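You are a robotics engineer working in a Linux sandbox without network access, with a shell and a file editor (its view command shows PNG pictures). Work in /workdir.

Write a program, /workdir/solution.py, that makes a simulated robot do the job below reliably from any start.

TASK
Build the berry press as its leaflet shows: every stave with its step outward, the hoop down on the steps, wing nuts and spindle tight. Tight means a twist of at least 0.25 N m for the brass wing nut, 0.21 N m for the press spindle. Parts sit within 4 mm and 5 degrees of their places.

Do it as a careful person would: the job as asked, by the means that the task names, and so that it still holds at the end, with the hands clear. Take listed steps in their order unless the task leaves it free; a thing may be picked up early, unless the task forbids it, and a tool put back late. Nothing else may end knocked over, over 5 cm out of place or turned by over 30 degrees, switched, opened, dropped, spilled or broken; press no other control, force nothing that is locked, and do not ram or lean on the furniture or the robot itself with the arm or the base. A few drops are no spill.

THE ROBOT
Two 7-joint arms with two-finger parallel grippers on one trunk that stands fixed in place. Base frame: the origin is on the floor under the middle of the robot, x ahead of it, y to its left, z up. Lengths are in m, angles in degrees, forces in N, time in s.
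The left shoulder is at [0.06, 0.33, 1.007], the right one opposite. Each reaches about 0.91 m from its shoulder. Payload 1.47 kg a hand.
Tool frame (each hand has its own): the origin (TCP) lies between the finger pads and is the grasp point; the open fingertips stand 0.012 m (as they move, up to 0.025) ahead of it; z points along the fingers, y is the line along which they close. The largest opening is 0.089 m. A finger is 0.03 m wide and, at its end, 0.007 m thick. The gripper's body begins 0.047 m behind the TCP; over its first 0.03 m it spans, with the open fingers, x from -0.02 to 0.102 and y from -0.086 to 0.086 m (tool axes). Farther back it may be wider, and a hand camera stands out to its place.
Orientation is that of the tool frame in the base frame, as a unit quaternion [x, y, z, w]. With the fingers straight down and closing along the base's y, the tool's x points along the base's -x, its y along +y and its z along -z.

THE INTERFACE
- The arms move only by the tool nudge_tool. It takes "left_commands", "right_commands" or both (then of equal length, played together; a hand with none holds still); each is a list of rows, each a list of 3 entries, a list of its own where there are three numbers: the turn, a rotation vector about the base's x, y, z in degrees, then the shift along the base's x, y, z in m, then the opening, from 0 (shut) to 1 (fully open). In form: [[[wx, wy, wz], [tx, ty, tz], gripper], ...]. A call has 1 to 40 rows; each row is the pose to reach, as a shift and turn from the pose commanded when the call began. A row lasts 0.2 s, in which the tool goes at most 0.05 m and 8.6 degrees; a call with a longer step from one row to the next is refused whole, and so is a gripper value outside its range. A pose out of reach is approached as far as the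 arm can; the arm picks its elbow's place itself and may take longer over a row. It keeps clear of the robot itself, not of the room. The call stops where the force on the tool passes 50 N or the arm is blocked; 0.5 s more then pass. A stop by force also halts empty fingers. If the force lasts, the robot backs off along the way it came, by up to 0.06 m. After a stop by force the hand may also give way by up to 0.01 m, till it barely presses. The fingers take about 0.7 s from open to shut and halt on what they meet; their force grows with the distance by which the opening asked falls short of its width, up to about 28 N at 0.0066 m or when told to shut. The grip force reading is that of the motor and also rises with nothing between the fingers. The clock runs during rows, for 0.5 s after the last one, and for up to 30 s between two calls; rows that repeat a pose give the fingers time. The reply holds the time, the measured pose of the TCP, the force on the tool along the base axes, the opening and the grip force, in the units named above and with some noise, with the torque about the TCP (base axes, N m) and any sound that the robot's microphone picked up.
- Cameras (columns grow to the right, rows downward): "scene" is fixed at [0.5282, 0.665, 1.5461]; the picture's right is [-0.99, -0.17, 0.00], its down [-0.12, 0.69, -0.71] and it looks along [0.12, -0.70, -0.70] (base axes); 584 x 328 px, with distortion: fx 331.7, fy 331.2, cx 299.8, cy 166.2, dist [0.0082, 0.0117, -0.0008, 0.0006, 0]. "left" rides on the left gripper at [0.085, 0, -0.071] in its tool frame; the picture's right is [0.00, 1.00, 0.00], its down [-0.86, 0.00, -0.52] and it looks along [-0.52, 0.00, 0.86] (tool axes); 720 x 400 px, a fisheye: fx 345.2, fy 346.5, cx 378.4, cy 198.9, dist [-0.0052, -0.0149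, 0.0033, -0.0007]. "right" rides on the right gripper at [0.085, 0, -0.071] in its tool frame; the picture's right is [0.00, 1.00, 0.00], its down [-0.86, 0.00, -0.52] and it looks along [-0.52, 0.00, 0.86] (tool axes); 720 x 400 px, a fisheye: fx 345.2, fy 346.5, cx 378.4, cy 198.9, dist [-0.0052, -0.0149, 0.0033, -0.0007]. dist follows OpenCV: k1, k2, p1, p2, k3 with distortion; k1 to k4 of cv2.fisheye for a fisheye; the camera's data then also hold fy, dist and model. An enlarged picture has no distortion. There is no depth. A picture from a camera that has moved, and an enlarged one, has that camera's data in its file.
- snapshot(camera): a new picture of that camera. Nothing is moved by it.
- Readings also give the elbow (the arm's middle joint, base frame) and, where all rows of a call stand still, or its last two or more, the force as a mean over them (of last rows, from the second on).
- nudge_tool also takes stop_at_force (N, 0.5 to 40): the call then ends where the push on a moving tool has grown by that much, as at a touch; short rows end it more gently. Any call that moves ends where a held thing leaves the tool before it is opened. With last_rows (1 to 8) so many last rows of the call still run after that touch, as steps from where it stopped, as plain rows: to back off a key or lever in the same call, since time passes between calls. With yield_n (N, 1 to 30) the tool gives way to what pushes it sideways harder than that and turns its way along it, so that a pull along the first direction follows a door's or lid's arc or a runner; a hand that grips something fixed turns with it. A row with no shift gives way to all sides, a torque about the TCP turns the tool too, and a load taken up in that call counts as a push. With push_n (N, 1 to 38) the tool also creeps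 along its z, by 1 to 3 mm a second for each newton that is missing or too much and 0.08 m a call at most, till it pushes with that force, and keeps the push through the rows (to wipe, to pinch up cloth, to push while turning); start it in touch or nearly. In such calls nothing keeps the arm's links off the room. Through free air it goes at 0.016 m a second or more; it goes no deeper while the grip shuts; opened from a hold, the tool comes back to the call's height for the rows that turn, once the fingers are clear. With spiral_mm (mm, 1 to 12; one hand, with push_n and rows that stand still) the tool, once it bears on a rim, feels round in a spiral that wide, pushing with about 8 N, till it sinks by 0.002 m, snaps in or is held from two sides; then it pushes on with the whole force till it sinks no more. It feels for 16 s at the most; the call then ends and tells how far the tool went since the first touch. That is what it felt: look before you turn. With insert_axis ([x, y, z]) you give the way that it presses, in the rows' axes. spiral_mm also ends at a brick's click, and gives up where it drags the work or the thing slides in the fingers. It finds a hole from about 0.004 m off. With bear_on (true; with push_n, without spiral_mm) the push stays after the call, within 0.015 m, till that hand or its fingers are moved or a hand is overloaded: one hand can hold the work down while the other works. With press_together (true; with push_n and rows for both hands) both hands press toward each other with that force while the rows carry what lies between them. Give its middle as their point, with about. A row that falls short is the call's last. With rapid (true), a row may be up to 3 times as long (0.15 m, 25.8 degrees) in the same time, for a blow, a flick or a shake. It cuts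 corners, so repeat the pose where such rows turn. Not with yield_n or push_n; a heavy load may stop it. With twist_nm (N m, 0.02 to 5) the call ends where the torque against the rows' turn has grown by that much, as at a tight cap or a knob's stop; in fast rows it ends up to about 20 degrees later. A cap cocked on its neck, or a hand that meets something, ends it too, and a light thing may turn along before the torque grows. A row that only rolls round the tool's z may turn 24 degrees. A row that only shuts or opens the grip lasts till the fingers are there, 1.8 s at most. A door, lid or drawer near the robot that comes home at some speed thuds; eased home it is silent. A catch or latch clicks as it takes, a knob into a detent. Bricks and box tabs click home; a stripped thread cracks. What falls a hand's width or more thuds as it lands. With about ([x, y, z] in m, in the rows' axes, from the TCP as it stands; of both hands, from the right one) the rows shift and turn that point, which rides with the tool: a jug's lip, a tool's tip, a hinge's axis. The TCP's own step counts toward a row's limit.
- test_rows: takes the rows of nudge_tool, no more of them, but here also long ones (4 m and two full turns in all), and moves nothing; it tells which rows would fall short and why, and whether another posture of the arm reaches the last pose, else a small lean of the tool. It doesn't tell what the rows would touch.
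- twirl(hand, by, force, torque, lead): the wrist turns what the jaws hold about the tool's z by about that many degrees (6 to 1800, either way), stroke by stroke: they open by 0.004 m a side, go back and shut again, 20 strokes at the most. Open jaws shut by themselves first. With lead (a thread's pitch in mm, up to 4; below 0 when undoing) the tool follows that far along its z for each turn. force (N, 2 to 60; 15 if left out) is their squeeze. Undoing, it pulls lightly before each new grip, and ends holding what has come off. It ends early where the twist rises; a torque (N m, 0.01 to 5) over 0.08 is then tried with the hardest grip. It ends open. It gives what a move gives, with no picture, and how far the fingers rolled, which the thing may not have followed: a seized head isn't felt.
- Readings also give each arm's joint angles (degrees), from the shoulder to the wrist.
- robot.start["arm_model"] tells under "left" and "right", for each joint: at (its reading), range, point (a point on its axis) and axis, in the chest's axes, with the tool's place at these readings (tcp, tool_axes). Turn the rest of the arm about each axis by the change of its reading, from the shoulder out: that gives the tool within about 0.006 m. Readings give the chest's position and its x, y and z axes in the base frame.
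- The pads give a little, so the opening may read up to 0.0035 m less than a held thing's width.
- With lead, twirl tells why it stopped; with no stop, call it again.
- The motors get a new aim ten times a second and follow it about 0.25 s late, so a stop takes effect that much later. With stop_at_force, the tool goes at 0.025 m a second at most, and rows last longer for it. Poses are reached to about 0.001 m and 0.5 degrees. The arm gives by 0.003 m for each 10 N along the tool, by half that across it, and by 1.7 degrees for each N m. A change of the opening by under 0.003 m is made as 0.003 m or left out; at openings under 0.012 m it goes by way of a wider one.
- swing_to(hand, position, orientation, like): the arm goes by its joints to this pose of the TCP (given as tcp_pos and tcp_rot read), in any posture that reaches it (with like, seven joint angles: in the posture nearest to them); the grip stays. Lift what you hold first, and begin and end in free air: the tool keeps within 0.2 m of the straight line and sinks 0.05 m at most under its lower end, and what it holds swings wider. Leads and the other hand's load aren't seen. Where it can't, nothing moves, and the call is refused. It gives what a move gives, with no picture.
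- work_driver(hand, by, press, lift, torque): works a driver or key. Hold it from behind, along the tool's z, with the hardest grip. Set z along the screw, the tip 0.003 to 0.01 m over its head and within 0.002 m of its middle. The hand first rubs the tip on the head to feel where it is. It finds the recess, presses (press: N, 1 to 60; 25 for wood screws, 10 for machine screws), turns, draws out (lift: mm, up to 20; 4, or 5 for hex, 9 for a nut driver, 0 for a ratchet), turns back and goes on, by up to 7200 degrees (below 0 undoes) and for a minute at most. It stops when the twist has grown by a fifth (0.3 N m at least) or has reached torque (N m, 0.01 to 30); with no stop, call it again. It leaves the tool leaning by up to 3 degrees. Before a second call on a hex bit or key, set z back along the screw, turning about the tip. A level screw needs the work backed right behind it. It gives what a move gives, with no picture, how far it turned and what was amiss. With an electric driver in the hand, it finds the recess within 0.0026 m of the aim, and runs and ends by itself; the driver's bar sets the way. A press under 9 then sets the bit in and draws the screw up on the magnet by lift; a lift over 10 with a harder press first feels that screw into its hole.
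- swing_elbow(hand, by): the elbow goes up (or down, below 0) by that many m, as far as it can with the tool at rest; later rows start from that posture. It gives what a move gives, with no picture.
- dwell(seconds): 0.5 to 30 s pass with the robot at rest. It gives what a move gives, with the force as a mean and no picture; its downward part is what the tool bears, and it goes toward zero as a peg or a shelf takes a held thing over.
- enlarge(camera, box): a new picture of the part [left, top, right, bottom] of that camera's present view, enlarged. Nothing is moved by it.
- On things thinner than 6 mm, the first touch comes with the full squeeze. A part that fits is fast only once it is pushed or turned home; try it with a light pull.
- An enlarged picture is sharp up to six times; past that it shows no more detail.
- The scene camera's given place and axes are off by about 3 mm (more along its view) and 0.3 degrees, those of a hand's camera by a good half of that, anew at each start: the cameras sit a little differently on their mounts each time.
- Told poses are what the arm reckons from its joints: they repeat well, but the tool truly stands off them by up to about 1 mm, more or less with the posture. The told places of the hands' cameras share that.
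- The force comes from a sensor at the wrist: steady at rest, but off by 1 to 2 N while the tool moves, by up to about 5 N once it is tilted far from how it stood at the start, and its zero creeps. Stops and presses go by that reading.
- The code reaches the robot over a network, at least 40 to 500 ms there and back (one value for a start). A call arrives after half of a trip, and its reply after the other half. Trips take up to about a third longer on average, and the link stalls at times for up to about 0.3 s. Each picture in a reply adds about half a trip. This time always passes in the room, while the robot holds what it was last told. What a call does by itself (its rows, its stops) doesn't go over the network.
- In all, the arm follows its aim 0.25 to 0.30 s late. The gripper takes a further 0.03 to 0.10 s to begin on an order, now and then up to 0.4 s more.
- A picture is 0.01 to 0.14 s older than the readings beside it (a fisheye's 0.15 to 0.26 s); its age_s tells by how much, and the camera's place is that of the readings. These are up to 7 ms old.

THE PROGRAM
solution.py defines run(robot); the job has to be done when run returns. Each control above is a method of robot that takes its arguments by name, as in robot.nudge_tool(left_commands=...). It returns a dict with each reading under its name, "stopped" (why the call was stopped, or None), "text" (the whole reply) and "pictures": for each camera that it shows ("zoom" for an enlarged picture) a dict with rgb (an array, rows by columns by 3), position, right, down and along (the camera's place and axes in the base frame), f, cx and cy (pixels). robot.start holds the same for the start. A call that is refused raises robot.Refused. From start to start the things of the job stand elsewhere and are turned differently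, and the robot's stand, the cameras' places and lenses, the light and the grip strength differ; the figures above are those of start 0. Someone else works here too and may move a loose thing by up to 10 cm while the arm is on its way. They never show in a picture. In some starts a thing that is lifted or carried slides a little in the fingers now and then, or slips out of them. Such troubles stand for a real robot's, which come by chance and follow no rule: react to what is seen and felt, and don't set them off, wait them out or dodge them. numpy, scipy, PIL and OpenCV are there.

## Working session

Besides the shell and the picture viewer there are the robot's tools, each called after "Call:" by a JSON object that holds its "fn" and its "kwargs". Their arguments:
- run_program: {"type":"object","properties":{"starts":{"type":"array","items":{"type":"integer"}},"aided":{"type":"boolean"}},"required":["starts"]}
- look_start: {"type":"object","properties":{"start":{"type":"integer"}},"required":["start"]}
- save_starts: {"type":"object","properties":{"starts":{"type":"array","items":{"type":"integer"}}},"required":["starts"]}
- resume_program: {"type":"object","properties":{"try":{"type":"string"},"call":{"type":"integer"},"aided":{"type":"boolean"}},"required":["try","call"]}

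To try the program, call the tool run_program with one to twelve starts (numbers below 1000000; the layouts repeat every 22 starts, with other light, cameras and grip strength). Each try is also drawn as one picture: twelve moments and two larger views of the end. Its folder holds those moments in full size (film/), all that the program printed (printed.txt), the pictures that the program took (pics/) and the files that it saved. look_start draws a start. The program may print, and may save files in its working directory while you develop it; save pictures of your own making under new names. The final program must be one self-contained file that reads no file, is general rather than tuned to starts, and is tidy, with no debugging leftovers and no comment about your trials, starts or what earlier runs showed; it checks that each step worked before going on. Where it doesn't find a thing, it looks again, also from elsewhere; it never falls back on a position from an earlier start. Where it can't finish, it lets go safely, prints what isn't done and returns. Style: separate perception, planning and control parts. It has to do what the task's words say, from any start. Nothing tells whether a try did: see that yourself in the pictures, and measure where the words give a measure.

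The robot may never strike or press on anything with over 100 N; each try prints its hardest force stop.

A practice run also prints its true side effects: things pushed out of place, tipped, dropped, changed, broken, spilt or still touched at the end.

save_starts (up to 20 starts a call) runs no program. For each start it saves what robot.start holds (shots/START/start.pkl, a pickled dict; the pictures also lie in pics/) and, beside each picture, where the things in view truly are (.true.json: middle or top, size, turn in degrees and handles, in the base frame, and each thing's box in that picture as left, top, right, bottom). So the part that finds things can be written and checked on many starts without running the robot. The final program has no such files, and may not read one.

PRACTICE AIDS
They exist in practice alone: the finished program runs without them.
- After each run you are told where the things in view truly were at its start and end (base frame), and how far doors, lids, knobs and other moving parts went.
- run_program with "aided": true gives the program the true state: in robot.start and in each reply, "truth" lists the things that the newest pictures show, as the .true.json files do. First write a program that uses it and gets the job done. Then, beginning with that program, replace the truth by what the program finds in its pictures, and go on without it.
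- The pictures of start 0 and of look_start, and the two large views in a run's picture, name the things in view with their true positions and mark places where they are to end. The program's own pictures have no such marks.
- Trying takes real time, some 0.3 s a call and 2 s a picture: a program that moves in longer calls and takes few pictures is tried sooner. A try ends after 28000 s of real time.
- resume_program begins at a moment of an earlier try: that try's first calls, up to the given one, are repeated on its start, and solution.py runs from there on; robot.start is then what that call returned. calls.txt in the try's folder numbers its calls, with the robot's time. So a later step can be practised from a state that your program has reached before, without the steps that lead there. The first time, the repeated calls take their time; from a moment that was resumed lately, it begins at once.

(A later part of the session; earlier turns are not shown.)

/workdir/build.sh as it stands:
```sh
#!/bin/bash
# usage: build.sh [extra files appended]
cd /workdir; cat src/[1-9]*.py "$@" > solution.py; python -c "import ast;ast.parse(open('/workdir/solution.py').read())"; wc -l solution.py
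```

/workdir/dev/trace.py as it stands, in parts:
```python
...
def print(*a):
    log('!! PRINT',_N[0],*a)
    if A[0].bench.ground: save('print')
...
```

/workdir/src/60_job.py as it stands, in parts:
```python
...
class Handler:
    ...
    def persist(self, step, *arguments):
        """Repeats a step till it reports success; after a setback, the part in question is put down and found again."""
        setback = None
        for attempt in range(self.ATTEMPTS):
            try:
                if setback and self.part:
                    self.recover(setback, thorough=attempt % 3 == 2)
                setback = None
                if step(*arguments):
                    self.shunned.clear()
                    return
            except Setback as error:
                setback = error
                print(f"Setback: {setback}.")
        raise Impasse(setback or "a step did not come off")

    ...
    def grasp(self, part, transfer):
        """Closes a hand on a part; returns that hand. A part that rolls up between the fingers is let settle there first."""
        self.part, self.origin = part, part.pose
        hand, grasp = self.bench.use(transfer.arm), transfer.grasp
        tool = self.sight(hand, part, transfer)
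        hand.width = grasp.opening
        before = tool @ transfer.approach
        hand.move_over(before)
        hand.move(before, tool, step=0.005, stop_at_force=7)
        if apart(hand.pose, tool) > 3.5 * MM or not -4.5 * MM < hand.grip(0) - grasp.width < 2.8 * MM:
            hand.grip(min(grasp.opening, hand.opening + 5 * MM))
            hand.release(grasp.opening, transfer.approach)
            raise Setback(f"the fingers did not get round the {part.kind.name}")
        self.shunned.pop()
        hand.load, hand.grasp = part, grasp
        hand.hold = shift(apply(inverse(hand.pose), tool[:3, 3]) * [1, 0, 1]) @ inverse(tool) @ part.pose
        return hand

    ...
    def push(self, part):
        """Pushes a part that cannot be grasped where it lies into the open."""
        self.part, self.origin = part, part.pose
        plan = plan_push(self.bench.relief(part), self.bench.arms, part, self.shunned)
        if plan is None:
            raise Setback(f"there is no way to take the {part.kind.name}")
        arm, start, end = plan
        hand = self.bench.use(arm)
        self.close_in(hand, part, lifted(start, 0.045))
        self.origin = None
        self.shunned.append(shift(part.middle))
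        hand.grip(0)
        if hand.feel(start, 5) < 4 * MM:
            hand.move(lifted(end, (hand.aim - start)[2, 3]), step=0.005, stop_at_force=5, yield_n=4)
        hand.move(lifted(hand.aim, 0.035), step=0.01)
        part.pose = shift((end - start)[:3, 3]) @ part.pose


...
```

```bash
cd /workdir && pkill -f allfind; cat src/50_control.py; export OMP_NUM_THREADS=1; (python dev/dry.py 0 2 4 6 8 10 12 14 16 18 20 > tmp/a.txt 2>&1 &) ; timeout 560 python dev/dry.py 1 3 5 7 9 11 13 15 17 19 21 > tmp/b.txt 2>&1; cat tmp/a.txt tmp/b.txt | cut -c1-230
```

```text
# ======================================================================================================================
# Control
# ======================================================================================================================

FULL_OPENING = 88.8 * MM
CAMERA = frame([0.085, 0, -0.071], [-0.856, 0, -0.517], [-0.517, 0, 0.856])


class Setback(Exception):
    """A step did not work out. `places` are where a load that was lost on its way may have fallen."""

    def __init__(self, reason, places=()):
        super().__init__(reason)
        self.places = places


class Hand:
    """One arm with its gripper and camera. `load` is the thing it holds, `hold` that thing's pose in the tool frame."""

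    WIND_LIMIT = 175

    def __init__(self, robot, side, readings):
        self.robot, self.side, self.readings = robot, side, readings
        self.arm = Arm(side, readings["chest position"])
        self.lens = robot.start["pictures"][side]
        self.mount = np.eye(4)
        self.width = FULL_OPENING
        self.load = self.hold = self.grasp = None
        self.aim = self.pose

    def reading(self, name):
        return np.array(self.readings[f"{self.side}_{name}"])

    @property
    def pose(self):
        return shift(self.reading("tcp_pos")) @ turn(Rotation.from_quat(self.reading("tcp_rot")).as_rotvec(degrees=True))

    @property
    def opening(self):
        return float(self.reading("opening"))

    @property
    def wind(self):
        """How far the last joint stands turned in the sense of tightening."""
        return -self.arm.sign * self.reading("joint angles")[6]

    @property
    def tangled(self):
        """Whether the shoulder, the elbow or the wrist has flipped over."""
        first, _, third, elbow, twist, _, _ = self.reading("joint angles")
        return max(abs(first), abs(third), abs(twist)) > 130 or elbow < Arm.STRAIGHT + 3

    @property
    def gripper(self):
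        return Thing(None, self.pose, gripper_shape(int(np.clip(round(self.opening / MM), 1, 89))))

    @property
    def points(self):
        """Points on the gripper and its load, in the tool frame."""
        own = hand_points(round(self.opening, 3), round(max(self.width, self.opening), 3))
        return np.vstack([own, load_points(self.load.shape, self.hold)]) if self.load else own

    def call(self, control, **arguments):
        try:
            reply = getattr(self.robot, control)(**arguments)
        except self.robot.Refused as refusal:
            raise Setback(f"the robot refused a move: {refusal}") from refusal
        self.readings.update(reply)
        if self.load:
            self.load.pose = self.pose @ self.hold
        return reply

    def play(self, poses, **options):
        """Goes through the poses, a row for each; returns why the call was stopped, if it was."""
        start, grip = self.pose, float(np.clip(self.width / FULL_OPENING, 0, 1))
        rows = [[rotation_between(self.aim, pose).tolist(), (pose - self.aim)[:3, 3].tolist(), grip] for pose in poses]
        stopped = self.call("nudge_tool", **{f"{self.side}_commands": rows}, **options)["stopped"]
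        miss = (self.pose - poses[-1])[:3, 3]
        if stopped or options.keys() & {"yield_n", "push_n"} or norm(miss) > 2 * MM or norm(rotation_between(self.pose, poses[-1])) > 1.5:
            self.aim = self.pose
        else:
            self.aim = shift(miss * 0.4 * (not options and apart(self.aim, poses[-1]) > 0.02)) @ poses[-1]
        if self.load and self.opening < 1.5 * MM:
            name, self.load = self.load.kind.name, None
            raise Setback(f"the {name} slipped out of the fingers", [start[:3, 3], self.pose[:3, 3]])
        return stopped

    def move(self, *targets, step=0.045, **options):
        """Goes straight from target to target and comes to rest; returns why it stopped short, if it did."""
        if not self.arm.reaches(targets[-1]):
            raise Setback("the arm does not reach that far")
        poses = [pose for pair in zip([self.aim, *targets], targets) for pose in interpolate(*pair, step)]
        count = next((k for k, pose in enumerate(poses[:38]) if norm(rotation_between(self.aim, pose)) > 170), 38)
        if count >= len(poses):
            return self.play(poses + poses[-1:], **options)
        stopped = self.play(poses[:count] + poses[count - 1:count], **options)
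        if stopped or apart(self.pose, poses[count - 1]) > 0.02:
            return stopped or "it fell short"
        return self.move(*poses[count:], step=step, **options)

    def move_over(self, target):
        """Goes straight over a pose at its present height; where it does not reach that high, it feels its way lower."""
        level = lifted(target, max(0, (self.aim - target)[2, 3]))
        if self.arm.reaches(level):
            self.move(level)
        else:
            self.move(next(filter(self.arm.reaches, interpolate(level, target, 0.01)), target), step=0.004, stop_at_force=5)

    def feel(self, target, force, beyond=0.0):
        """Comes slowly down on a pose, and `beyond` it, till it touches; returns how high above the pose the tool stands."""
        self.move_over(target)
        self.move(lifted(target, -beyond), step=0.004, stop_at_force=force)
        return (self.pose - target)[2, 3]

    def grip(self, width):
        """Sets the opening; returns what it then reads."""
        self.width = width
        self.play([self.aim] * 2)
        return self.opening

    def release(self, opening, retreat):
        """Lets go and backs off; where a finger catches, it goes back and tries with less of an opening."""
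        start, held, self.load = self.aim, min(opening, self.opening), None
        for width in (opening, (opening + held) / 2):
            if self.grip(width) > width + 1.5 * MM and width < opening:
                break
            if not self.move(self.arm.leaned_into_reach(start @ retreat, 0.06), step=0.005, stop_at_force=10):
                return
            self.move(start, step=0.005)
        self.grip(opening)
        raise Setback("the fingers did not come clear")

    def work_in(self, height, beyond):
        """Feels round for the hole under the load and follows it down; returns whether the tool got down to a height."""
        for _ in range(2):
            start = self.pose
            sank = self.play([self.aim] * 3, push_n=8, spiral_mm=4, insert_axis=[0, 0, -1]) or apart(start, self.pose) > 0.04
            above = self.pose[2, 3] - height
            if above < 3.5 * MM or sank and self.feel(lifted(self.pose, -above), 5, beyond) < 3.5 * MM:
                return True
            if not sank:
                break
        return False

    def drag(self, poses):
        """Takes a heavy load along the table in stages, after each of which the hand stops lifting or pressing it."""
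        borne, sag = self.reading("ft_force")[2], 0.0
        for stage in filter(len, np.split(np.array(poses), [1, 2, 3, 5, 9, 15, 23])):
            sag += 0.6 * MM * (self.reading("ft_force")[2] - borne)
            if self.move(*(lifted(pose, sag) for pose in stage), step=0.005):
                break
            sag = 0.0
        self.play([self.aim] * 6, yield_n=2)

    def roll(self, angle, step=23, rise=0.0, **options):
        parts = np.linspace(0, angle, int(abs(angle) / step) + 2)[0 if rise else 1:]
        return self.play([lifted(self.aim, rise) @ turn(Z * part) for part in parts], **options)

    def screw(self, thread, lowest):
        """Runs down the screw that stands between the open fingers, a turn at a time; returns whether it came tight.

        The fingers follow it down to the height `lowest`, and end open.
        """
        opening, place = self.width, self.aim[:3, 3].copy()
        for _ in range(round((place[2] - lowest) / thread.pitch) + 6):
            self.roll(-180 * max(0, (self.wind + self.WIND_LIMIT + 22) // 180), rise=4 * MM)
            self.aim = self.pose
            self.move(frame(place, self.pose[:3, 1], -Z))
            if self.grip(0) < 15 * MM:
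                self.grip(opening)
                break
            start = self.wind
            stopped = self.roll(1.03 * (self.WIND_LIMIT - start), 23 if place[2] - lowest > 2 * thread.pitch else 12,
                                push_n=4, twist_nm=0.15)
            place[2] = max(lowest, place[2] - thread.pitch * (self.wind - start) / 360)
            tight = stopped and self.wrench(1.6 * thread.twist)
            self.grip(opening)
            if tight:
                return True
        return False

    def wrench(self, twist):
        """Turns on by small steps; returns whether the twist was reached."""
        for _ in range(20):
            if self.wind >= self.WIND_LIMIT:
                break
            self.roll(3)
            if self.reading("moment")[2] >= twist:
                return True
        return False

    def swing(self, joints):
        pose = self.arm.pose(joints)
        self.call("swing_to", hand=self.side, position=pose[:3, 3].tolist(), like=[float(angle) for angle in joints],
                  orientation=Rotation.from_matrix(pose[:3, :3]).as_quat().tolist())
        self.aim = self.pose

    def untangle(self):
        """Takes the arm by its joints, with the fingers swung up and ahead on the way, to its usual posture."""
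        for joints in np.linspace(self.reading("joint angles"), [0, 0, 0, 100, 0, 10, 0], 6)[1:]:
            self.swing(joints)
        self.swing([0, 5, 0, 85, 0, 75, 0])

    def look(self, points=None):
        """An enlarged picture of the given points, or of as much as the camera shows."""
        height, width = self.lens["rgb"].shape[:2]
        middle, half = np.array([self.lens["cx"], self.lens["cy"]]), height // 2
        if points is not None:
            local = apply(inverse(self.pose @ CAMERA), points)
            pixels = middle + unit(local[:, :2]) * self.lens["f"] * np.arccos(unit(local)[:, 2:])
            middle, half = (pixels.min(0) + pixels.max(0)) / 2, int(np.clip(np.ptp(pixels, axis=0).max() / 2 + 30, 100, half))
        column, row = np.clip(middle, half, [width - half, height - half]).astype(int).tolist()
        reply = self.call("enlarge", camera=self.side, box=[column - half, row - half, column + half, row + half])
        return View(reply["pictures"]["zoom"], self.mount, [self.gripper])


L0 57s pan(599, -45, -54) rod635 pan:R4.7/15>15/r20,3 F-win:R9.1/38>38/r12,12/w44 F-win:R10.7/0>67/r12,12/w44 win:R6.2/25>0/r20,5 spi:R5.1/26>52/r8,5/w13
L2 39s pan(599, 39, -55) rod663 pan:R3.5/15>15/r20,20 win:R4.1/0>0/r3,5 win:R9.7/23>22/r3,5 spi:R6.0/11>75/r20,8/w13
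L4 33s pan(603, 65, -59) rod670 pan:R3.4/15>15/r20,20 pla:R4.1/15>15/r20,3 win:R4.3/7>7/r20,5 spi:R6.2/26>60/r12,5/w13
L6 36s pan(603, 59, -53) rod679 pan:R4.9/30>30/r20,20 spi:R5.6/25>68/r20,8/w13
L8 34s pan(599, 51, -54) rod670 pan:R5.1/30>30/r20,12 spi:R6.5/23>75/r20,8/w13
L10 35s pan(599, -66, -62) rod613 pan:R1.5/0>0/r20,20 win:R6.7/37>37/r8,5 spi:R6.2/11>75/r8,8/w13
L12 32s pan(603, 41, -55) rod668 pan:R4.9/30>30/r20,20 win:R4.0/7>7/r5,5 spi:R5.9/26>60/r20,5/w13
L14 33s pan(599, 7, -49) rod662 pan:R2.4/15>15/r20,20 pla:R5.3/23>22/r20,3 spi:R6.0/26>60/r20,5/w13
L16 50s pan(602, -75, -45) rod644 pan:R2.2/15>15/r20,20 sta:L4.7/15>15/r20,3 win:R6.4/30>30/r20,5 F-win:R7.4/15>15/r8,12/w44 spi:R5.8/11>75/r20,8/w13
L18 39s pan(602, 58, -54) rod675 pan:R5.0/30>30/r20,20 win:L4.3/15>15/r3,5 spi:R4.8/26>68/r20,8/w13
L20 31s pan(605, 33, -63) rod650 pan:R5.5/30>30/r20,5 pla:R4.9/15>15/r20,3 spi:R6.0/10>75/r20,8/w13
L1 59s pan(602, -46, -52) rod640 pan:R4.7/15>15/r20,3 F-win:R5.4/7>8/r5,20/w45 F-spi:R9.2/15>16/r12,20/w25 spi:R5.4/18>67/r20,8/w13
L3 28s pan(601, 16, -52) rod661 pan:R4.8/30>30/r20,20 pla:R5.3/23>22/r20,3 win:R4.6/8>7/r5,5 spi:R7.7/3>82/r8,8/w13
L5 37s pan(607, 52, -57) rod671 pan:R3.8/15>15/r20,20 spi:R6.2/11>75/r12,8/w13
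L7 41s pan(606, 58, -64) rod660 pan:R4.9/30>30/r20,8 pla:R5.3/23>22/r20,3 win:R4.5/15>15/r5,5 spi:R4.4/11>67/r20,8/w13
L9 45s pan(646, -45, -62) rod664 pan:R1.6/0>0/r20,20 sta:R5.1/22>22/r5,8 win:R5.3/15>15/r5,5 F-spi:R12.7/45>45/r5,20/w25 spi:R5.8/18>67/r20,8/w13
L11 37s pan(605, 40, -65) rod650 pan:R5.3/23>23/r20,12 F-spi:R11.0/29>45/r12,20/w25 spi:R5.7/18>67/r20,8/w13
L13 31s pan(598, 66, -53) rod678 pan:R4.8/30>30/r20,20 spi:R7.4/50>38/r5,8/w13
L15 63s pan(604, -57, -49) rod644 pan:R3.2/7>7/r20,12 spi:R6.0/26>60/r20,5/w13
L17 36s pan(602, 56, -55) rod674 pan:R4.9/30>30/r20,20 sta:R4.1/7>8/r5,3 hoo:L5.1/30>30/r20,3 spi:R6.0/26>60/r20,5/w13
L19 36s pan(603, -53, -50) rod642 pan:R3.4/15>15/r20,8 pla:R5.3/22>22/r20,3 win:R4.6/15>15/r12,5 spi:R6.2/12>75/r20,8/w13
L21 31s pan(603, -51, -67) rod612 pan:R2.4/15>15/r20,20 pla:R4.1/15>15/r20,3 win:R6.0/30>30/r3,5 spi:R6.7/13>75/r12,8/w13
```

```bash
cd /workdir && awk 'length>140{print FILENAME": "FNR}' src/*.py; cp -r src tmp/src_044; ./build.sh dev/trace.py dev/mischief.py; cat dev/keep.sh; df -h . | tail -1
```

```text
2531 solution.py
#!/bin/bash
# keep.sh RUNPREFIX: moves the pictures out of pics/, which a restart wipes
for d in /workdir/runs/$1*; do [ -d $d/pics ] && mkdir -p $d/kept && cp $d/pics/*zoom.* $d/kept/; done
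for d in /workdir/runs/$1*; do echo "== ${d##*/}"; grep -h "^!!" $d/log.txt | cut -c10-130; done
/dev/vda        252G   24G   58G  29% /
```

Call:
{"fn": "run_program", "kwargs": {"starts": [4,9,12,16,19,7], "aided": true}}

```text
start 4: the program ran to its end; ended at 4812 s after 1634 calls; force stops 3, the hardest at 90 N; side effects: press stave on the floor; press sleeve was dropped, not set down; press hoop was dropped, not set down; press plate was dropped, not set down; press beam was dropped, not set down; picture: runs/044_start4/film.png
truly, at the start (base frame, m): berry press pan middle [0.709, 0.093, 0.825], turned -90.0 degrees; oak stave middle [0.588, 0.417, 0.8], turned -11.0 degrees; oak stave middle [0.579, 0.369, 0.8], turned -11.0 degrees; oak stave middle [0.57, 0.322, 0.8], turned -11.0 degrees; oak stave middle [0.643, 0.406, 0.8], turned -11.0 degrees; oak stave middle [0.634, 0.359, 0.8], turned -11.0 degrees; oak stave middle [0.625, 0.312, 0.8], turned -11.0 degrees; oak stave middle [0.586, -0.082, 0.8], turned 178.0 degrees; oak stave middle [0.585, -0.13, 0.8], turned 178.0 degrees; oak stave middle [0.583, -0.178, 0.8], turned 178.0 degrees; oak stave middle [0.642, -0.084, 0.8], turned 178.0 degrees; oak stave middle [0.641, -0.132, 0.8], turned 178.0 degrees; oak stave middle [0.639, -0.18, 0.8], turned 178.0 degrees; steel hoop middle [0.781, 0.331, 0.748], turned -105.0 degrees; round pressing plate middle [0.788, -0.137, 0.766], turned 91.0 degrees; oak cross beam middle [0.545, 0.117, 0.754], turned -95.0 degrees
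truly, at the end (base frame, m): berry press pan middle [0.577, 0.047, 0.825], turned -67.0 degrees; oak stave middle [0.531, 0.008, 0.808], turned 128.0 degrees; oak stave middle [0.575, 0.119, 0.808], turned 8.0 degrees; oak stave middle [0.56, -0.014, 0.808], turned 158.0 degrees; oak stave middle [0.517, 0.041, 0.808], turned 98.0 degrees; oak stave middle [0.611, 0.115, 0.808], turned -22.0 degrees; oak stave middle [0.64, 0.093, 0.808], turned -52.0 degrees; oak stave middle [0.654, 0.061, 0.808], turned -82.0 degrees; oak stave middle [0.521, 0.076, 0.808], turned 68.0 degrees; oak stave middle [0.629, -0.004, 0.808], turned -142.0 degrees; oak stave middle [0.542, 0.105, 0.808], turned 38.0 degrees; oak stave middle [0.65, 0.025, 0.808], turned -112.0 degrees; oak stave middle [0.4, -0.126, 0.011], turned 82.0 degrees; steel hoop middle [0.585, 0.05, 0.847], turned -157.0 degrees; round pressing plate middle [0.586, 0.051, 0.782], turned 127.0 degrees; oak cross beam middle [0.586, 0.051, 0.884], turned -67.0 degrees

start 9: the program ran to its end; ended at 2798 s after 1008 calls; force stops 0; side effects: none; picture: runs/044_start9/film.png
truly, at the start (base frame, m): berry press pan middle [0.705, 0.022, 0.825], turned -89.0 degrees; oak stave middle [0.548, 0.296, 0.8], turned -2.0 degrees; oak stave middle [0.546, 0.248, 0.8], turned -2.0 degrees; oak stave middle [0.545, 0.2, 0.8], turned -2.0 degrees; oak stave middle [0.604, 0.294, 0.8], turned -2.0 degrees; oak stave middle [0.602, 0.246, 0.8], turned -2.0 degrees; oak stave middle [0.601, 0.198, 0.8], turned -2.0 degrees; oak stave middle [0.565, -0.188, 0.8], turned -172.0 degrees; oak stave middle [0.572, -0.236, 0.8], turned -172.0 degrees; oak stave middle [0.578, -0.283, 0.8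], turned -172.0 degrees; oak stave middle [0.621, -0.18, 0.8], turned -172.0 degrees; oak stave middle [0.627, -0.228, 0.8], turned -172.0 degrees; oak stave middle [0.634, -0.275, 0.8], turned -172.0 degrees; steel hoop middle [0.727, 0.28, 0.748], turned 2.0 degrees; round pressing plate middle [0.772, -0.196, 0.766], turned -92.0 degrees; oak cross beam middle [0.542, 0.018, 0.754], turned -89.0 degrees
truly, at the end (base frame, m): berry press pan middle [0.596, 0.002, 0.825], turned -59.0 degrees; oak stave middle [0.554, 0.056, 0.808], turned 47.0 degrees; oak stave middle [0.585, 0.074, 0.808], turned 16.0 degrees; oak stave middle [0.621, 0.074, 0.808], turned -14.0 degrees; oak stave middle [0.537, 0.024, 0.808], turned 75.0 degrees; oak stave middle [0.67, 0.026, 0.808], turned -74.0 degrees; oak stave middle [0.652, 0.056, 0.808], turned -44.0 degrees; oak stave middle [0.671, -0.01, 0.808], turned -104.0 degrees; oak stave middle [0.622, -0.06, 0.808], turned -164.0 degrees; oak stave middle [0.555, -0.042, 0.808], turned 135.0 degrees; oak stave middle [0.537, -0.012, 0.808], turned 105.0 degrees; oak stave middle [0.653, -0.042, 0.808], turned -134.0 degrees; oak stave middle [0.587, -0.06, 0.808], turned 165.0 degrees; steel hoop middle [0.605, 0.007, 0.847], turned -5.0 degrees; round pressing plate middle [0.605, 0.007, 0.782], turned -75.0 degrees; oak cross beam middle [0.604, 0.006, 0.884], turned 120.0 degrees

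start 12: the program ran to its end; ended at 3495 s after 1183 calls; force stops 0; side effects: press stave on the floor; picture: runs/044_start12/film.png
truly, at the start (base frame, m): berry press pan middle [0.754, 0.064, 0.825], turned -91.0 degrees; oak stave middle [0.556, 0.331, 0.8], turned 0.0 degrees; oak stave middle [0.556, 0.283, 0.8], turned 0.0 degrees; oak stave middle [0.557, 0.235, 0.8], turned 0.0 degrees; oak stave middle [0.612, 0.331, 0.8], turned 0.0 degrees; oak stave middle [0.612, 0.283, 0.8], turned 0.0 degrees; oak stave middle [0.613, 0.235, 0.8], turned 0.0 degrees; oak stave middle [0.548, -0.124, 0.8], turned -174.0 degrees; oak stave middle [0.553, -0.172, 0.8], turned -174.0 degrees; oak stave middle [0.558, -0.219, 0.8], turned -174.0 degrees; oak stave middle [0.604, -0.118, 0.8], turned -174.0 degrees; oak stave middle [0.609, -0.166, 0.8], turned -174.0 degrees; oak stave middle [0.614, -0.214, 0.8], turned -174.0 degrees; steel hoop middle [0.782, 0.32, 0.748], turned -97.0 degrees; round pressing plate middle [0.787, -0.192, 0.766], turned -39.0 degrees; oak cross beam middle [0.566, 0.067, 0.754], turned -96.0 degrees
truly, at the end (base frame, m): berry press pan middle [0.592, 0.04, 0.825], turned -61.0 degrees; oak stave middle [0.042, 0.279, 0.016], turned 160.0 degrees; oak stave middle [0.551, 0.094, 0.808], turned 44.0 degrees; oak stave middle [0.619, 0.111, 0.808], turned -16.0 degrees; oak stave middle [0.533, 0.063, 0.808], turned 74.0 degrees; oak stave middle [0.583, 0.112, 0.808], turned 14.0 degrees; oak stave middle [0.649, 0.093, 0.808], turned -46.0 degrees; oak stave middle [0.666, 0.026, 0.808], turned -106.0 degrees; oak stave middle [0.667, 0.062, 0.808], turned -76.0 degrees; oak stave middle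 [0.581, -0.022, 0.808], turned 164.0 degrees; oak stave middle [0.533, 0.027, 0.808], turned 104.0 degrees; oak stave middle [0.648, -0.005, 0.808], turned -136.0 degrees; oak stave middle [0.617, -0.023, 0.808], turned -166.0 degrees; steel hoop middle [0.6, 0.044, 0.847], turned -109.0 degrees; round pressing plate middle [0.601, 0.044, 0.782], turned 14.0 degrees; oak cross beam middle [0.766, 0.321, 0.756], turned -36.0 degrees

start 16: the program ran to its end; ended at 2555 s after 967 calls; force stops 0; side effects: swap wax was pushed out of place; press hoop was dropped, not set down; press screw was dropped, not set down; press plate was dropped, not set down; press sleeve was dropped, not set down; press beam was dropped, not set down; picture: runs/044_start16/film.png
truly, at the start (base frame, m): berry press pan middle [0.752, -0.051, 0.825], turned 8.0 degrees; oak stave middle [0.562, 0.239, 0.8], turned -5.0 degrees; oak stave middle [0.558, 0.192, 0.8], turned -5.0 degrees; oak stave middle [0.553, 0.144, 0.8], turned -5.0 degrees; oak stave middle [0.618, 0.234, 0.8], turned -5.0 degrees; oak stave middle [0.614, 0.186, 0.8], turned -5.0 degrees; oak stave middle [0.609, 0.139, 0.8], turned -5.0 degrees; oak stave middle [0.558, -0.226, 0.8], turned -174.0 degrees; oak stave middle [0.563, -0.274, 0.8], turned -174.0 degrees; oak stave middle [0.569, -0.321, 0.8], turned -174.0 degrees; oak stave middle [0.613, -0.22, 0.8], turned -174.0 degrees; oak stave middle [0.619, -0.268, 0.8], turned -174.0 degrees; oak stave middle [0.624, -0.315, 0.8], turned -174.0 degrees; steel hoop middle [0.838, 0.233, 0.748], turned 173.0 degrees; round pressing plate middle [0.751, -0.266, 0.766], turned -84.0 degrees; oak cross beam middle [0.544, -0.047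, 0.754], turned -91.0 degrees
truly, at the end (base frame, m): berry press pan middle [0.591, -0.08, 0.825], turned -45.0 degrees; oak stave middle [0.667, -0.074, 0.808], turned -90.0 degrees; oak stave middle [0.538, -0.039, 0.808], turned 60.0 degrees; oak stave middle [0.598, -0.005, 0.808], turned 0.0 degrees; oak stave middle [0.658, -0.039, 0.808], turned -61.0 degrees; oak stave middle [0.564, -0.014, 0.808], turned 30.0 degrees; oak stave middle [0.633, -0.014, 0.808], turned -30.0 degrees; oak stave middle [0.537, -0.108, 0.808], turned 120.0 degrees; oak stave middle [0.632, -0.134, 0.808], turned -150.0 degrees; oak stave middle [0.563, -0.134, 0.808], turned 150.0 degrees; oak stave middle [0.528, -0.073, 0.808], turned 90.0 degrees; oak stave middle [0.658, -0.109, 0.808], turned -120.0 degrees; oak stave middle [0.597, -0.143, 0.808], turned 180.0 degrees; steel hoop middle [0.598, -0.075, 0.847], turned 129.0 degrees; round pressing plate middle [0.597, -0.074, 0.782], turned 29.0 degrees; oak cross beam middle [0.598, -0.074, 0.884], turned 134.0 degrees

start 19: the program ran to its end; ended at 3474 s after 1078 calls; force stops 0; side effects: press hoop was dropped, not set down; press screw was dropped, not set down; press sleeve was dropped, not set down; press plate was dropped, not set down; press beam was dropped, not set down; picture: runs/044_start19/film.png
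truly, at the start (base frame, m): berry press pan middle [0.756, -0.013, 0.825], turned -89.0 degrees; oak stave middle [0.568, 0.296, 0.8], turned 1.0 degrees; oak stave middle [0.569, 0.248, 0.8], turned 1.0 degrees; oak stave middle [0.57, 0.2, 0.8], turned 1.0 degrees; oak stave middle [0.624, 0.297, 0.8], turned 1.0 degrees; oak stave middle [0.625, 0.249, 0.8], turned 1.0 degrees; oak stave middle [0.626, 0.201, 0.8], turned 1.0 degrees; oak stave middle [0.558, -0.188, 0.8], turned -178.0 degrees; oak stave middle [0.56, -0.236, 0.8], turned -178.0 degrees; oak stave middle [0.562, -0.284, 0.8], turned -178.0 degrees; oak stave middle [0.614, -0.186, 0.8], turned -178.0 degrees; oak stave middle [0.616, -0.234, 0.8], turned -178.0 degrees; oak stave middle [0.618, -0.282, 0.8], turned -178.0 degrees; steel hoop middle [0.752, 0.245, 0.748], turned -93.0 degrees; round pressing plate middle [0.848, -0.227, 0.766], turned -6.0 degrees; oak cross beam middle [0.553, 0.007, 0.754], turned -83.0 degrees
truly, at the end (base frame, m): berry press pan middle [0.598, -0.056, 0.825], turned -53.0 degrees; oak stave middle [0.669, -0.024, 0.808], turned -68.0 degrees; oak stave middle [0.551, -0.007, 0.808], turned 52.0 degrees; oak stave middle [0.615, 0.018, 0.808], turned -8.0 degrees; oak stave middle [0.537, -0.041, 0.808], turned 82.0 degrees; oak stave middle [0.579, 0.014, 0.808], turned 22.0 degrees; oak stave middle [0.648, 0.005, 0.808], turned -38.0 degrees; oak stave middle [0.674, -0.06, 0.808], turned -98.0 degrees; oak stave middle [0.631, -0.114, 0.808], turned -158.0 degrees; oak stave middle [0.562, -0.104, 0.808], turned 142.0 degrees; oak stave middle [0.541, -0.076, 0.808], turned 112.0 degrees; oak stave middle [0.66, -0.093, 0.808], turned -128.0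 degrees; oak stave middle [0.596, -0.119, 0.808], turned 172.0 degrees; steel hoop middle [0.606, -0.05, 0.847], turned -63.0 degrees; round pressing plate middle [0.606, -0.05, 0.782], turned -32.0 degrees; oak cross beam middle [0.605, -0.051, 0.884], turned -53.0 degrees

start 7: the program ran to its end; ended at 3281 s after 1063 calls; force stops 0; side effects: press plate was dropped, not set down; press hoop was dropped, not set down; press screw was dropped, not set down; press beam was dropped, not set down; picture: runs/044_start7/film.png
truly, at the start (base frame, m): berry press pan middle [0.739, 0.107, 0.825], turned -81.0 degrees; oak stave middle [0.551, 0.404, 0.8], turned 8.0 degrees; oak stave middle [0.558, 0.356, 0.8], turned 8.0 degrees; oak stave middle [0.565, 0.309, 0.8], turned 8.0 degrees; oak stave middle [0.607, 0.412, 0.8], turned 8.0 degrees; oak stave middle [0.614, 0.364, 0.8], turned 8.0 degrees; oak stave middle [0.62, 0.317, 0.8], turned 8.0 degrees; oak stave middle [0.55, -0.08, 0.8], turned -174.0 degrees; oak stave middle [0.554, -0.128, 0.8], turned -174.0 degrees; oak stave middle [0.559, -0.176, 0.8], turned -174.0 degrees; oak stave middle [0.605, -0.075, 0.8], turned -174.0 degrees; oak stave middle [0.61, -0.122, 0.8], turned -174.0 degrees; oak stave middle [0.615, -0.17, 0.8], turned -174.0 degrees; steel hoop middle [0.777, 0.365, 0.748], turned 15.0 degrees; round pressing plate middle [0.829, -0.125, 0.766], turned 157.0 degrees; oak cross beam middle [0.566, 0.119, 0.754], turned -93.0 degrees
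truly, at the end (base frame, m): berry press pan middle [0.597, 0.062, 0.825], turned -64.0 degrees; oak stave middle [0.54, 0.089, 0.808], turned 71.0 degrees; oak stave middle [0.593, 0.134, 0.808], turned 11.0 degrees; oak stave middle [0.658, 0.111, 0.808], turned -49.0 degrees; oak stave middle [0.674, 0.079, 0.808], turned -79.0 degrees; oak stave middle [0.56, 0.118, 0.808], turned 41.0 degrees; oak stave middle [0.628, 0.131, 0.808], turned -19.0 degrees; oak stave middle [0.671, 0.043, 0.808], turned -109.0 degrees; oak stave middle [0.619, -0.002, 0.808], turned -169.0 degrees; oak stave middle [0.553, 0.021, 0.808], turned 131.0 degrees; oak stave middle [0.538, 0.053, 0.808], turned 101.0 degrees; oak stave middle [0.651, 0.014, 0.808], turned -139.0 degrees; oak stave middle [0.583, 0.001, 0.808], turned 161.0 degrees; steel hoop middle [0.607, 0.067, 0.847], turned 11.0 degrees; round pressing plate middle [0.605, 0.067, 0.782], turned -169.0 degrees; oak cross beam middle [0.606, 0.065, 0.884], turned -64.0 degrees
```

```bash
cd /workdir; dev/keep.sh 044 > tmp/k.txt; for r in runs/044_*; do echo "== $r $(ls $r/kept 2>/dev/null| wc -l)"; grep -h "^!!" $r/log.txt | sed -e 's/^!! PRINT //; s/Setback: //; s/the //g; s/ slipped out of fingers./ slip/; s/ is not where it was./ notthere/; s/fingers did not get round /miss /; s/ needs another grasp./ regrasp/; s/^!! DROP \([0-9]*\) \([a-z ]*\) (.*/\nDROP \1 \2:/; s/ is not seen in its place./ unseen/; s/there is no way to take/noway/' | tr '\n' ';' | sed 's/;;/\n/g' | cut -c1-700; echo; done; grep -n -i "force" runs/044_start4/log.txt | grep -v "grown\|touch" | head
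```

```text
== runs/044_start12 718
;DROP 80 stave:;83 stave slip
DROP 110 stave:;113 stave slip
DROP 141 stave:;144 stave slip
DROP 252 stave:;255 stave slip
DROP 317 stave:;320 stave slip;364 stave notthere;411 stave notthere;419 stave notthere;458 stave notthere;661 stave regrasp;679 stave regrasp;698 miss stave.;706 stave regrasp;713 stave regrasp;713 IMPASSE stave needs another grasp
DROP 722 hoop:;725 hoop slip;753 miss plate.
DROP 764 plate:;767 plate slip
DROP 795 tube:;798 tube slip
DROP 842 tube:;845 tube slip;871 tube regrasp
DROP 900 beam:;903 beam slip;1182 IMPASSE a step did not come off;1182 Stopped, because a step did not come off. Not done: beam, wing nut 1, wing nut 2, spindle.;

== runs/044_start16 516
;DROP 167 stave:;170 stave slip
DROP 222 stave:;225 stave slip
DROP 254 stave:;257 stave slip
DROP 322 stave:;325 stave slip
DROP 405 hoop:;408 hoop slip;442 hoop regrasp;449 hoop slip;482 plate slip
DROP 493 plate:;496 plate slip
DROP 540 tube:;543 tube slip
DROP 587 tube:;590 tube slip;598 tube regrasp
DROP 624 beam:;627 beam slip
DROP 656 wing nut:;659 wing nut slip;850 IMPASSE wing nut is not to be found
DROP 860 spindle:;863 spindle slip;872 spindle notthere;965 The berry press is built.;

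== runs/044_start19 524
;DROP 119 stave:;122 stave slip
DROP 284 hoop:;287 hoop slip
DROP 317 plate:;320 plate slip
DROP 347 tube:;350 tube slip
DROP 394 tube:;397 tube slip;409 tube slip
DROP 438 beam:;441 beam slip
DROP 514 wing nut:;517 wing nut slip
DROP 616 wing nut:;619 wing nut slip;919 noway wing nut.;944 IMPASSE a step did not come off
DROP 954 spindle:;957 spindle slip;1077 The berry press is built.;

== runs/044_start4 926
;DROP 79 stave:;82 stave slip
DROP 125 stave:;128 stave slip;142 miss stave.;175 stave regrasp;199 stave 6 did not go in.;215 there is no clear way for hand.;228 stave regrasp;236 miss stave.;242 stave notthere;266 stave notthere;297 stave notthere
DROP 348 stave:;351 stave slip;380 miss stave.
DROP 463 stave:;466 stave slip
DROP 547 stave:;550 stave slip;639 stave notthere;665 stave notthere;699 stave regrasp;703 stave notthere;768 stave notthere;791 hand was held up on its way.;796 hand was held up on its way.;804 stave notthere;830 stave notthere;835 hand was held up on its way.;843 stave notthere;883 stave notthere;926 stave regrasp;930 stave regrasp;930 IMPASSE stave needs another grasp
DROP 940 stave:;943 stave slip
DROP 1058 hoop:;1061 hoop slip
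DROP 1088 plate:;1091 plate slip;1116 tube notthere
DROP 1145 tube:;1148 tube slip
DROP 1192 tube:;1195 tube slip
DROP 1222 beam:;1225 beam slip;1264 beam slip
DROP 1335 wing nut:;1338 wing nut slip
DROP 1536 spindle:;1539 spindle slip;1633 The berry press is built.;

== runs/044_start7 562
;DROP 64 stave:;67 stave slip
DROP 111 stave:;114 stave slip
DROP 158 stave:;161 stave slip
DROP 192 stave:;195 stave slip
DROP 248 stave:;251 stave slip;302 stave regrasp
DROP 400 hoop:;403 hoop slip
DROP 430 plate:;433 plate slip
DROP 461 tube:;464 tube slip;493 tube slip
DROP 546 tube:;549 tube slip
DROP 579 beam:;582 beam slip
DROP 617 wing nut:;621 wing nut slip;723 wing nut slip
DROP 734 wing nut:;737 wing nut slip;769 miss wing nut.;814 miss wing nut.;854 miss wing nut.;933 spindle slip
DROP 964 spindle:;968 spindle slip;1062 The berry press is built.;

== runs/044_start9 516
;DROP 96 stave:;99 stave slip
DROP 310 hoop:;313 hoop slip
DROP 340 plate:;343 plate slip
DROP 371 tube:;374 tube slip
DROP 418 tube:;421 tube slip
DROP 479 beam:;482 beam slip
DROP 509 wing nut:;512 wing nut slip;591 miss wing nut.
DROP 677 wing nut:;680 wing nut slip;694 miss wing nut.;733 miss wing nut.;765 miss wing nut.;826 miss wing nut.;840 miss wing nut.;854 miss wing nut.
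DROP 937 spindle:;940 spindle slip;1007 The berry press is built.;

27:#24 t68 nudge l 14 {'stop_at_force': 7} (545.2 116.6 768.6 y-95.2 t0.0) F 0.0 -0.2 -0.2 M 0.03 0.01 0.00 w46.0 j7 -77  
36:#31 t90 nudge r 14 {'stop_at_force': 7} (666.8 141.2 789.7 y-135.7 t15.0) F 0.2 -0.3 -0.1 M 0.04 0.02 0.03 w30.0 j7 176  
47:#42 t112 nudge r 13 {'stop_at_force': 10} (537.9 79.5 850.0 y-104.9 t14.4) F 0.0 -0.1 -0.2 M 0.02 -0.02 0.01 w28.8 j7 145 e -1.3 -0.4 -1.7 
59:#51 t162 nudge l 10 {'stop_at_force': 4} (700.5 210.0 770.3 y-0.1 t0.1) F 0.5 0.2 -0.4 M 0.00 -0.07 0.03 w32.0 j7 -2  the force on the tool changed by as much as w
61:#53 t166 nudge l 14 {'stop_at_force': 10} (700.2 210.2 830.7 y-0.1 t0.1) F 0.1 0.3 -0.1 M -0.04 0.02 -0.01 w45.5 j7 -1  
72:#61 t190 nudge l 14 {'stop_at_force': 7} (624.9 311.3 834.2 y-11.4 t0.5) F 0.4 0.0 0.3 M 0.00 0.07 0.00 w27.5 j7 -23  
82:#68 t202 nudge l 14 {'stop_at_force': 5} (658.4 112.5 842.3 y-47.3 t0.1) F 0.3 0.2 0.7 M -0.03 0.03 0.00 w14.0 j7 -37  the force on the tool changed by as much as w
84:#70 t207 nudge l 13 {'stop_at_force': 10} (658.8 112.6 902.8 y-47.3 t0.1) F 0.1 0.1 0.3 M -0.02 0.01 -0.01 w28.0 j7 -36  
95:#76 t215 nudge l 14 {'stop_at_force': 7} (564.9 323.4 834.8 y-10.8 t0.2) F 0.2 0.0 0.1 M 0.00 0.02 -0.01 w28.0 j7 -22  
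116:#90 t257 nudge l 14 {'stop_at_force': 7} (629.0 359.4 834.6 y-11.1 t0.4) F 0.4 0.1 0.1 M -0.02 0.07 0.00 w28.0 j7 -33  
```

```bash
cd /workdir && cat dev/lg.sh; dev/lg.sh 044_start4 768 806 | cut -c1-250; dev/lg.sh 044_start4 830 838 | cut -c1-250
```

```text
#!/bin/bash
# lg.sh RUN from to
f=$(ls -d /workdir/runs/$1*|head -1)/log.txt
awk -v a=$2 -v b=${3:-99999} '/^#/{n=substr($1,2)+0} n>=a&&n<=b' $f | grep -v "^#[0-9]* look" | sed "s/ nudge//; s/{'stop_at_force': \([0-9.]*\)}/g\1/; s/the force on the tool changed by as much as w/TOUCH/" | if [ -z "$M" ]; then sed 's/ M [-0-9. ]*w/ w/'; else cat; fi | cut -c1-${W:-165}
    refit stave (663.5 -205.3 753.4 y-90.8 t89.9) moved 0.0 0.0 2.9 rot 24.0 -0.2 0.1 score 0.00 0.00 0.00 TRUTH d -18.0 -200.9 -55.8 dyaw 51.2 tilt 0
!! PRINT 768 Setback: the stave is not where it was.
#769 t2401 r 22  (495.4 -144.8 1050.8 y-0.3 t41.4) F 0.0 -0.1 1.2 w88.7 j7 39  
#771 t2404 r 10  (601.6 -274.6 1053.1 y0.1 t34.3) F 0.3 -0.2 1.1 w88.7 j7 10  
    TRACK stave * (658.9 -203.7 752.5 y-78.8 t90.0) moved -4.6 1.7 2.1 like 0.72 TRUTH d -22.6 -199.2 -56.5 dyaw 63.2 tilt 0
#773 t2411 r 10  (500.0 -420.4 1060.2 y-13.0 t38.3) F 0.5 -0.3 1.2 w88.7 j7 -31  
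#774 t2414 l 10  (654.0 359.8 1055.3 y-0.2 t31.0) F -0.9 0.0 -0.3 w88.7 j7 -8  
#776 t2417 l 10  (520.6 270.2 1050.7 y-0.1 t39.9) F -1.3 -0.2 -0.4 w88.7 j7 36  
#778 t2420 l 10  (653.8 149.9 1055.1 y-0.3 t31.1) F -1.4 -0.1 -0.2 w88.7 j7 26  
#780 t2422 l 10  (520.7 49.9 1050.9 y-0.1 t40.1) F -1.3 -0.2 -0.4 w88.7 j7 66  
#782 t2426 l 15  (499.6 420.1 1059.9 y13.4 t38.6) F -0.8 -0.3 0.1 w88.7 j7 6  
#783 t2429 r 10  (520.4 -439.6 1051.6 y-0.2 t40.0) F 0.3 -0.3 1.2 w88.7 j7 -25  
#785 t2432 r 9  (653.9 -359.9 1055.2 y-0.2 t31.1) F 0.4 -0.3 1.0 w88.7 j7 -5  
#787 t2435 r 10  (519.9 -219.8 1050.6 y0.0 t40.0) F 0.0 -0.4 1.4 w88.7 j7 23  
#789 t2438 r 10  (653.7 -120.6 1055.2 y-0.2 t30.9) F 0.0 -0.3 1.2 w88.7 j7 37  
    TRACK stave * (658.1 -203.8 752.3 y-63.0 t90.0) moved -0.8 -0.1 -0.1 like 0.59 TRUTH d -23.4 -199.3 -56.7 dyaw 79.0 tilt 0
#791 t2474 r 28  (680.3 -29.6 889.7 y-135.2 t35.6) F 0.0 -0.9 1.2 w60.0 j7 143  the force on the tool passed its limit at 90 
!! PRINT 791 Setback: the hand was held up on its way.
#792 t2480 r 28  (490.1 -143.2 1050.0 y0.0 t41.9) F 0.5 -0.3 1.3 w88.7 j7 47  
#794 t2483 r 10  (596.6 -272.9 1052.9 y-0.4 t34.9) F 0.1 -0.5 0.9 w88.7 j7 15  
    TRACK stave * (659.2 -203.6 752.5 y-79.0 t90.0) moved 1.1 0.2 0.1 like 0.63 TRUTH d -22.3 -199.1 -56.5 dyaw 63.0 tilt 0
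#796 t2510 r 28  (682.0 -28.9 888.7 y-135.4 t35.8) F 0.7 -0.4 1.6 w60.0 j7 130  the force on the tool passed its limit at 50 
!! PRINT 796 Setback: the hand was held up on its way.
#797 t2516 r 28  (491.5 -143.0 1050.9 y0.1 t41.6) F 0.2 -0.3 1.2 w88.7 j7 55  
#799 t2519 r 10  (597.3 -272.7 1053.0 y0.5 t34.7) F 0.2 -0.5 1.2 w88.7 j7 18  
    TRACK stave * (659.4 -203.8 752.5 y-83.1 t90.0) moved 0.2 -0.2 0.0 like 0.63 TRUTH d -22.1 -199.3 -56.5 dyaw 58.9 tilt 0
#801 t2546 r 28  (683.3 -28.5 888.2 y-134.8 t36.1) F 1.4 0.3 5.4 w60.0 j7 121 e 0.6 0.0 2.9 
#803 t2549 r 9  (731.2 -77.5 817.9 y-135.1 t36.1) F 0.4 -0.7 0.9 w60.0 j7 109 e -1.0 0.5 -2.9 
    refit stave (659.4 -203.8 752.5 y-90.5 t90.0) moved 0.0 0.0 0.0 rot 24.0 -0.2 -0.0 score 0.00 0.00 0.00 TRUTH d -22.1 -199.3 -56.5 dyaw 51.5 tilt 0
!! PRINT 804 Setback: the stave is not where it was.
#805 t2556 r 30  (491.7 -143.8 1050.6 y-0.1 t41.9) F 0.3 -0.3 1.0 w88.7 j7 60  
    refit stave (658.0 -203.8 752.5 y-90.5 t90.0) moved 0.0 0.0 0.2 rot 24.0 -0.2 -0.0 score 0.00 0.00 0.00 TRUTH d -23.5 -199.3 -56.5 dyaw 51.5 tilt 0
!! PRINT 830 Setback: the stave is not where it was.
#831 t2639 r 30  (490.2 -143.1 1050.4 y-0.1 t41.7) F 0.4 -0.6 0.9 w88.7 j7 64  
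#833 t2642 r 10  (596.3 -273.2 1053.3 y0.0 t34.8) F 0.2 -0.3 0.9 w88.7 j7 27  
    TRACK stave * (659.4 -203.7 752.5 y-89.5 t90.0) moved 1.4 0.0 0.2 like 0.60 TRUTH d -22.1 -199.2 -56.5 dyaw 52.5 tilt 0
#835 t2670 r 28  (682.7 -29.3 888.2 y-135.1 t35.9) F 2.2 0.8 1.3 w60.0 j7 113  the force on the tool passed its limit at 50 
!! PRINT 835 Setback: the hand was held up on its way.
#836 t2676 r 28  (490.9 -143.5 1051.1 y-0.2 t41.9) F 0.5 -0.2 1.3 w88.7 j7 69  
#838 t2679 r 10  (596.8 -273.6 1054.1 y0.1 t34.8) F 0.3 -0.2 0.9 w88.7 j7 35  
```

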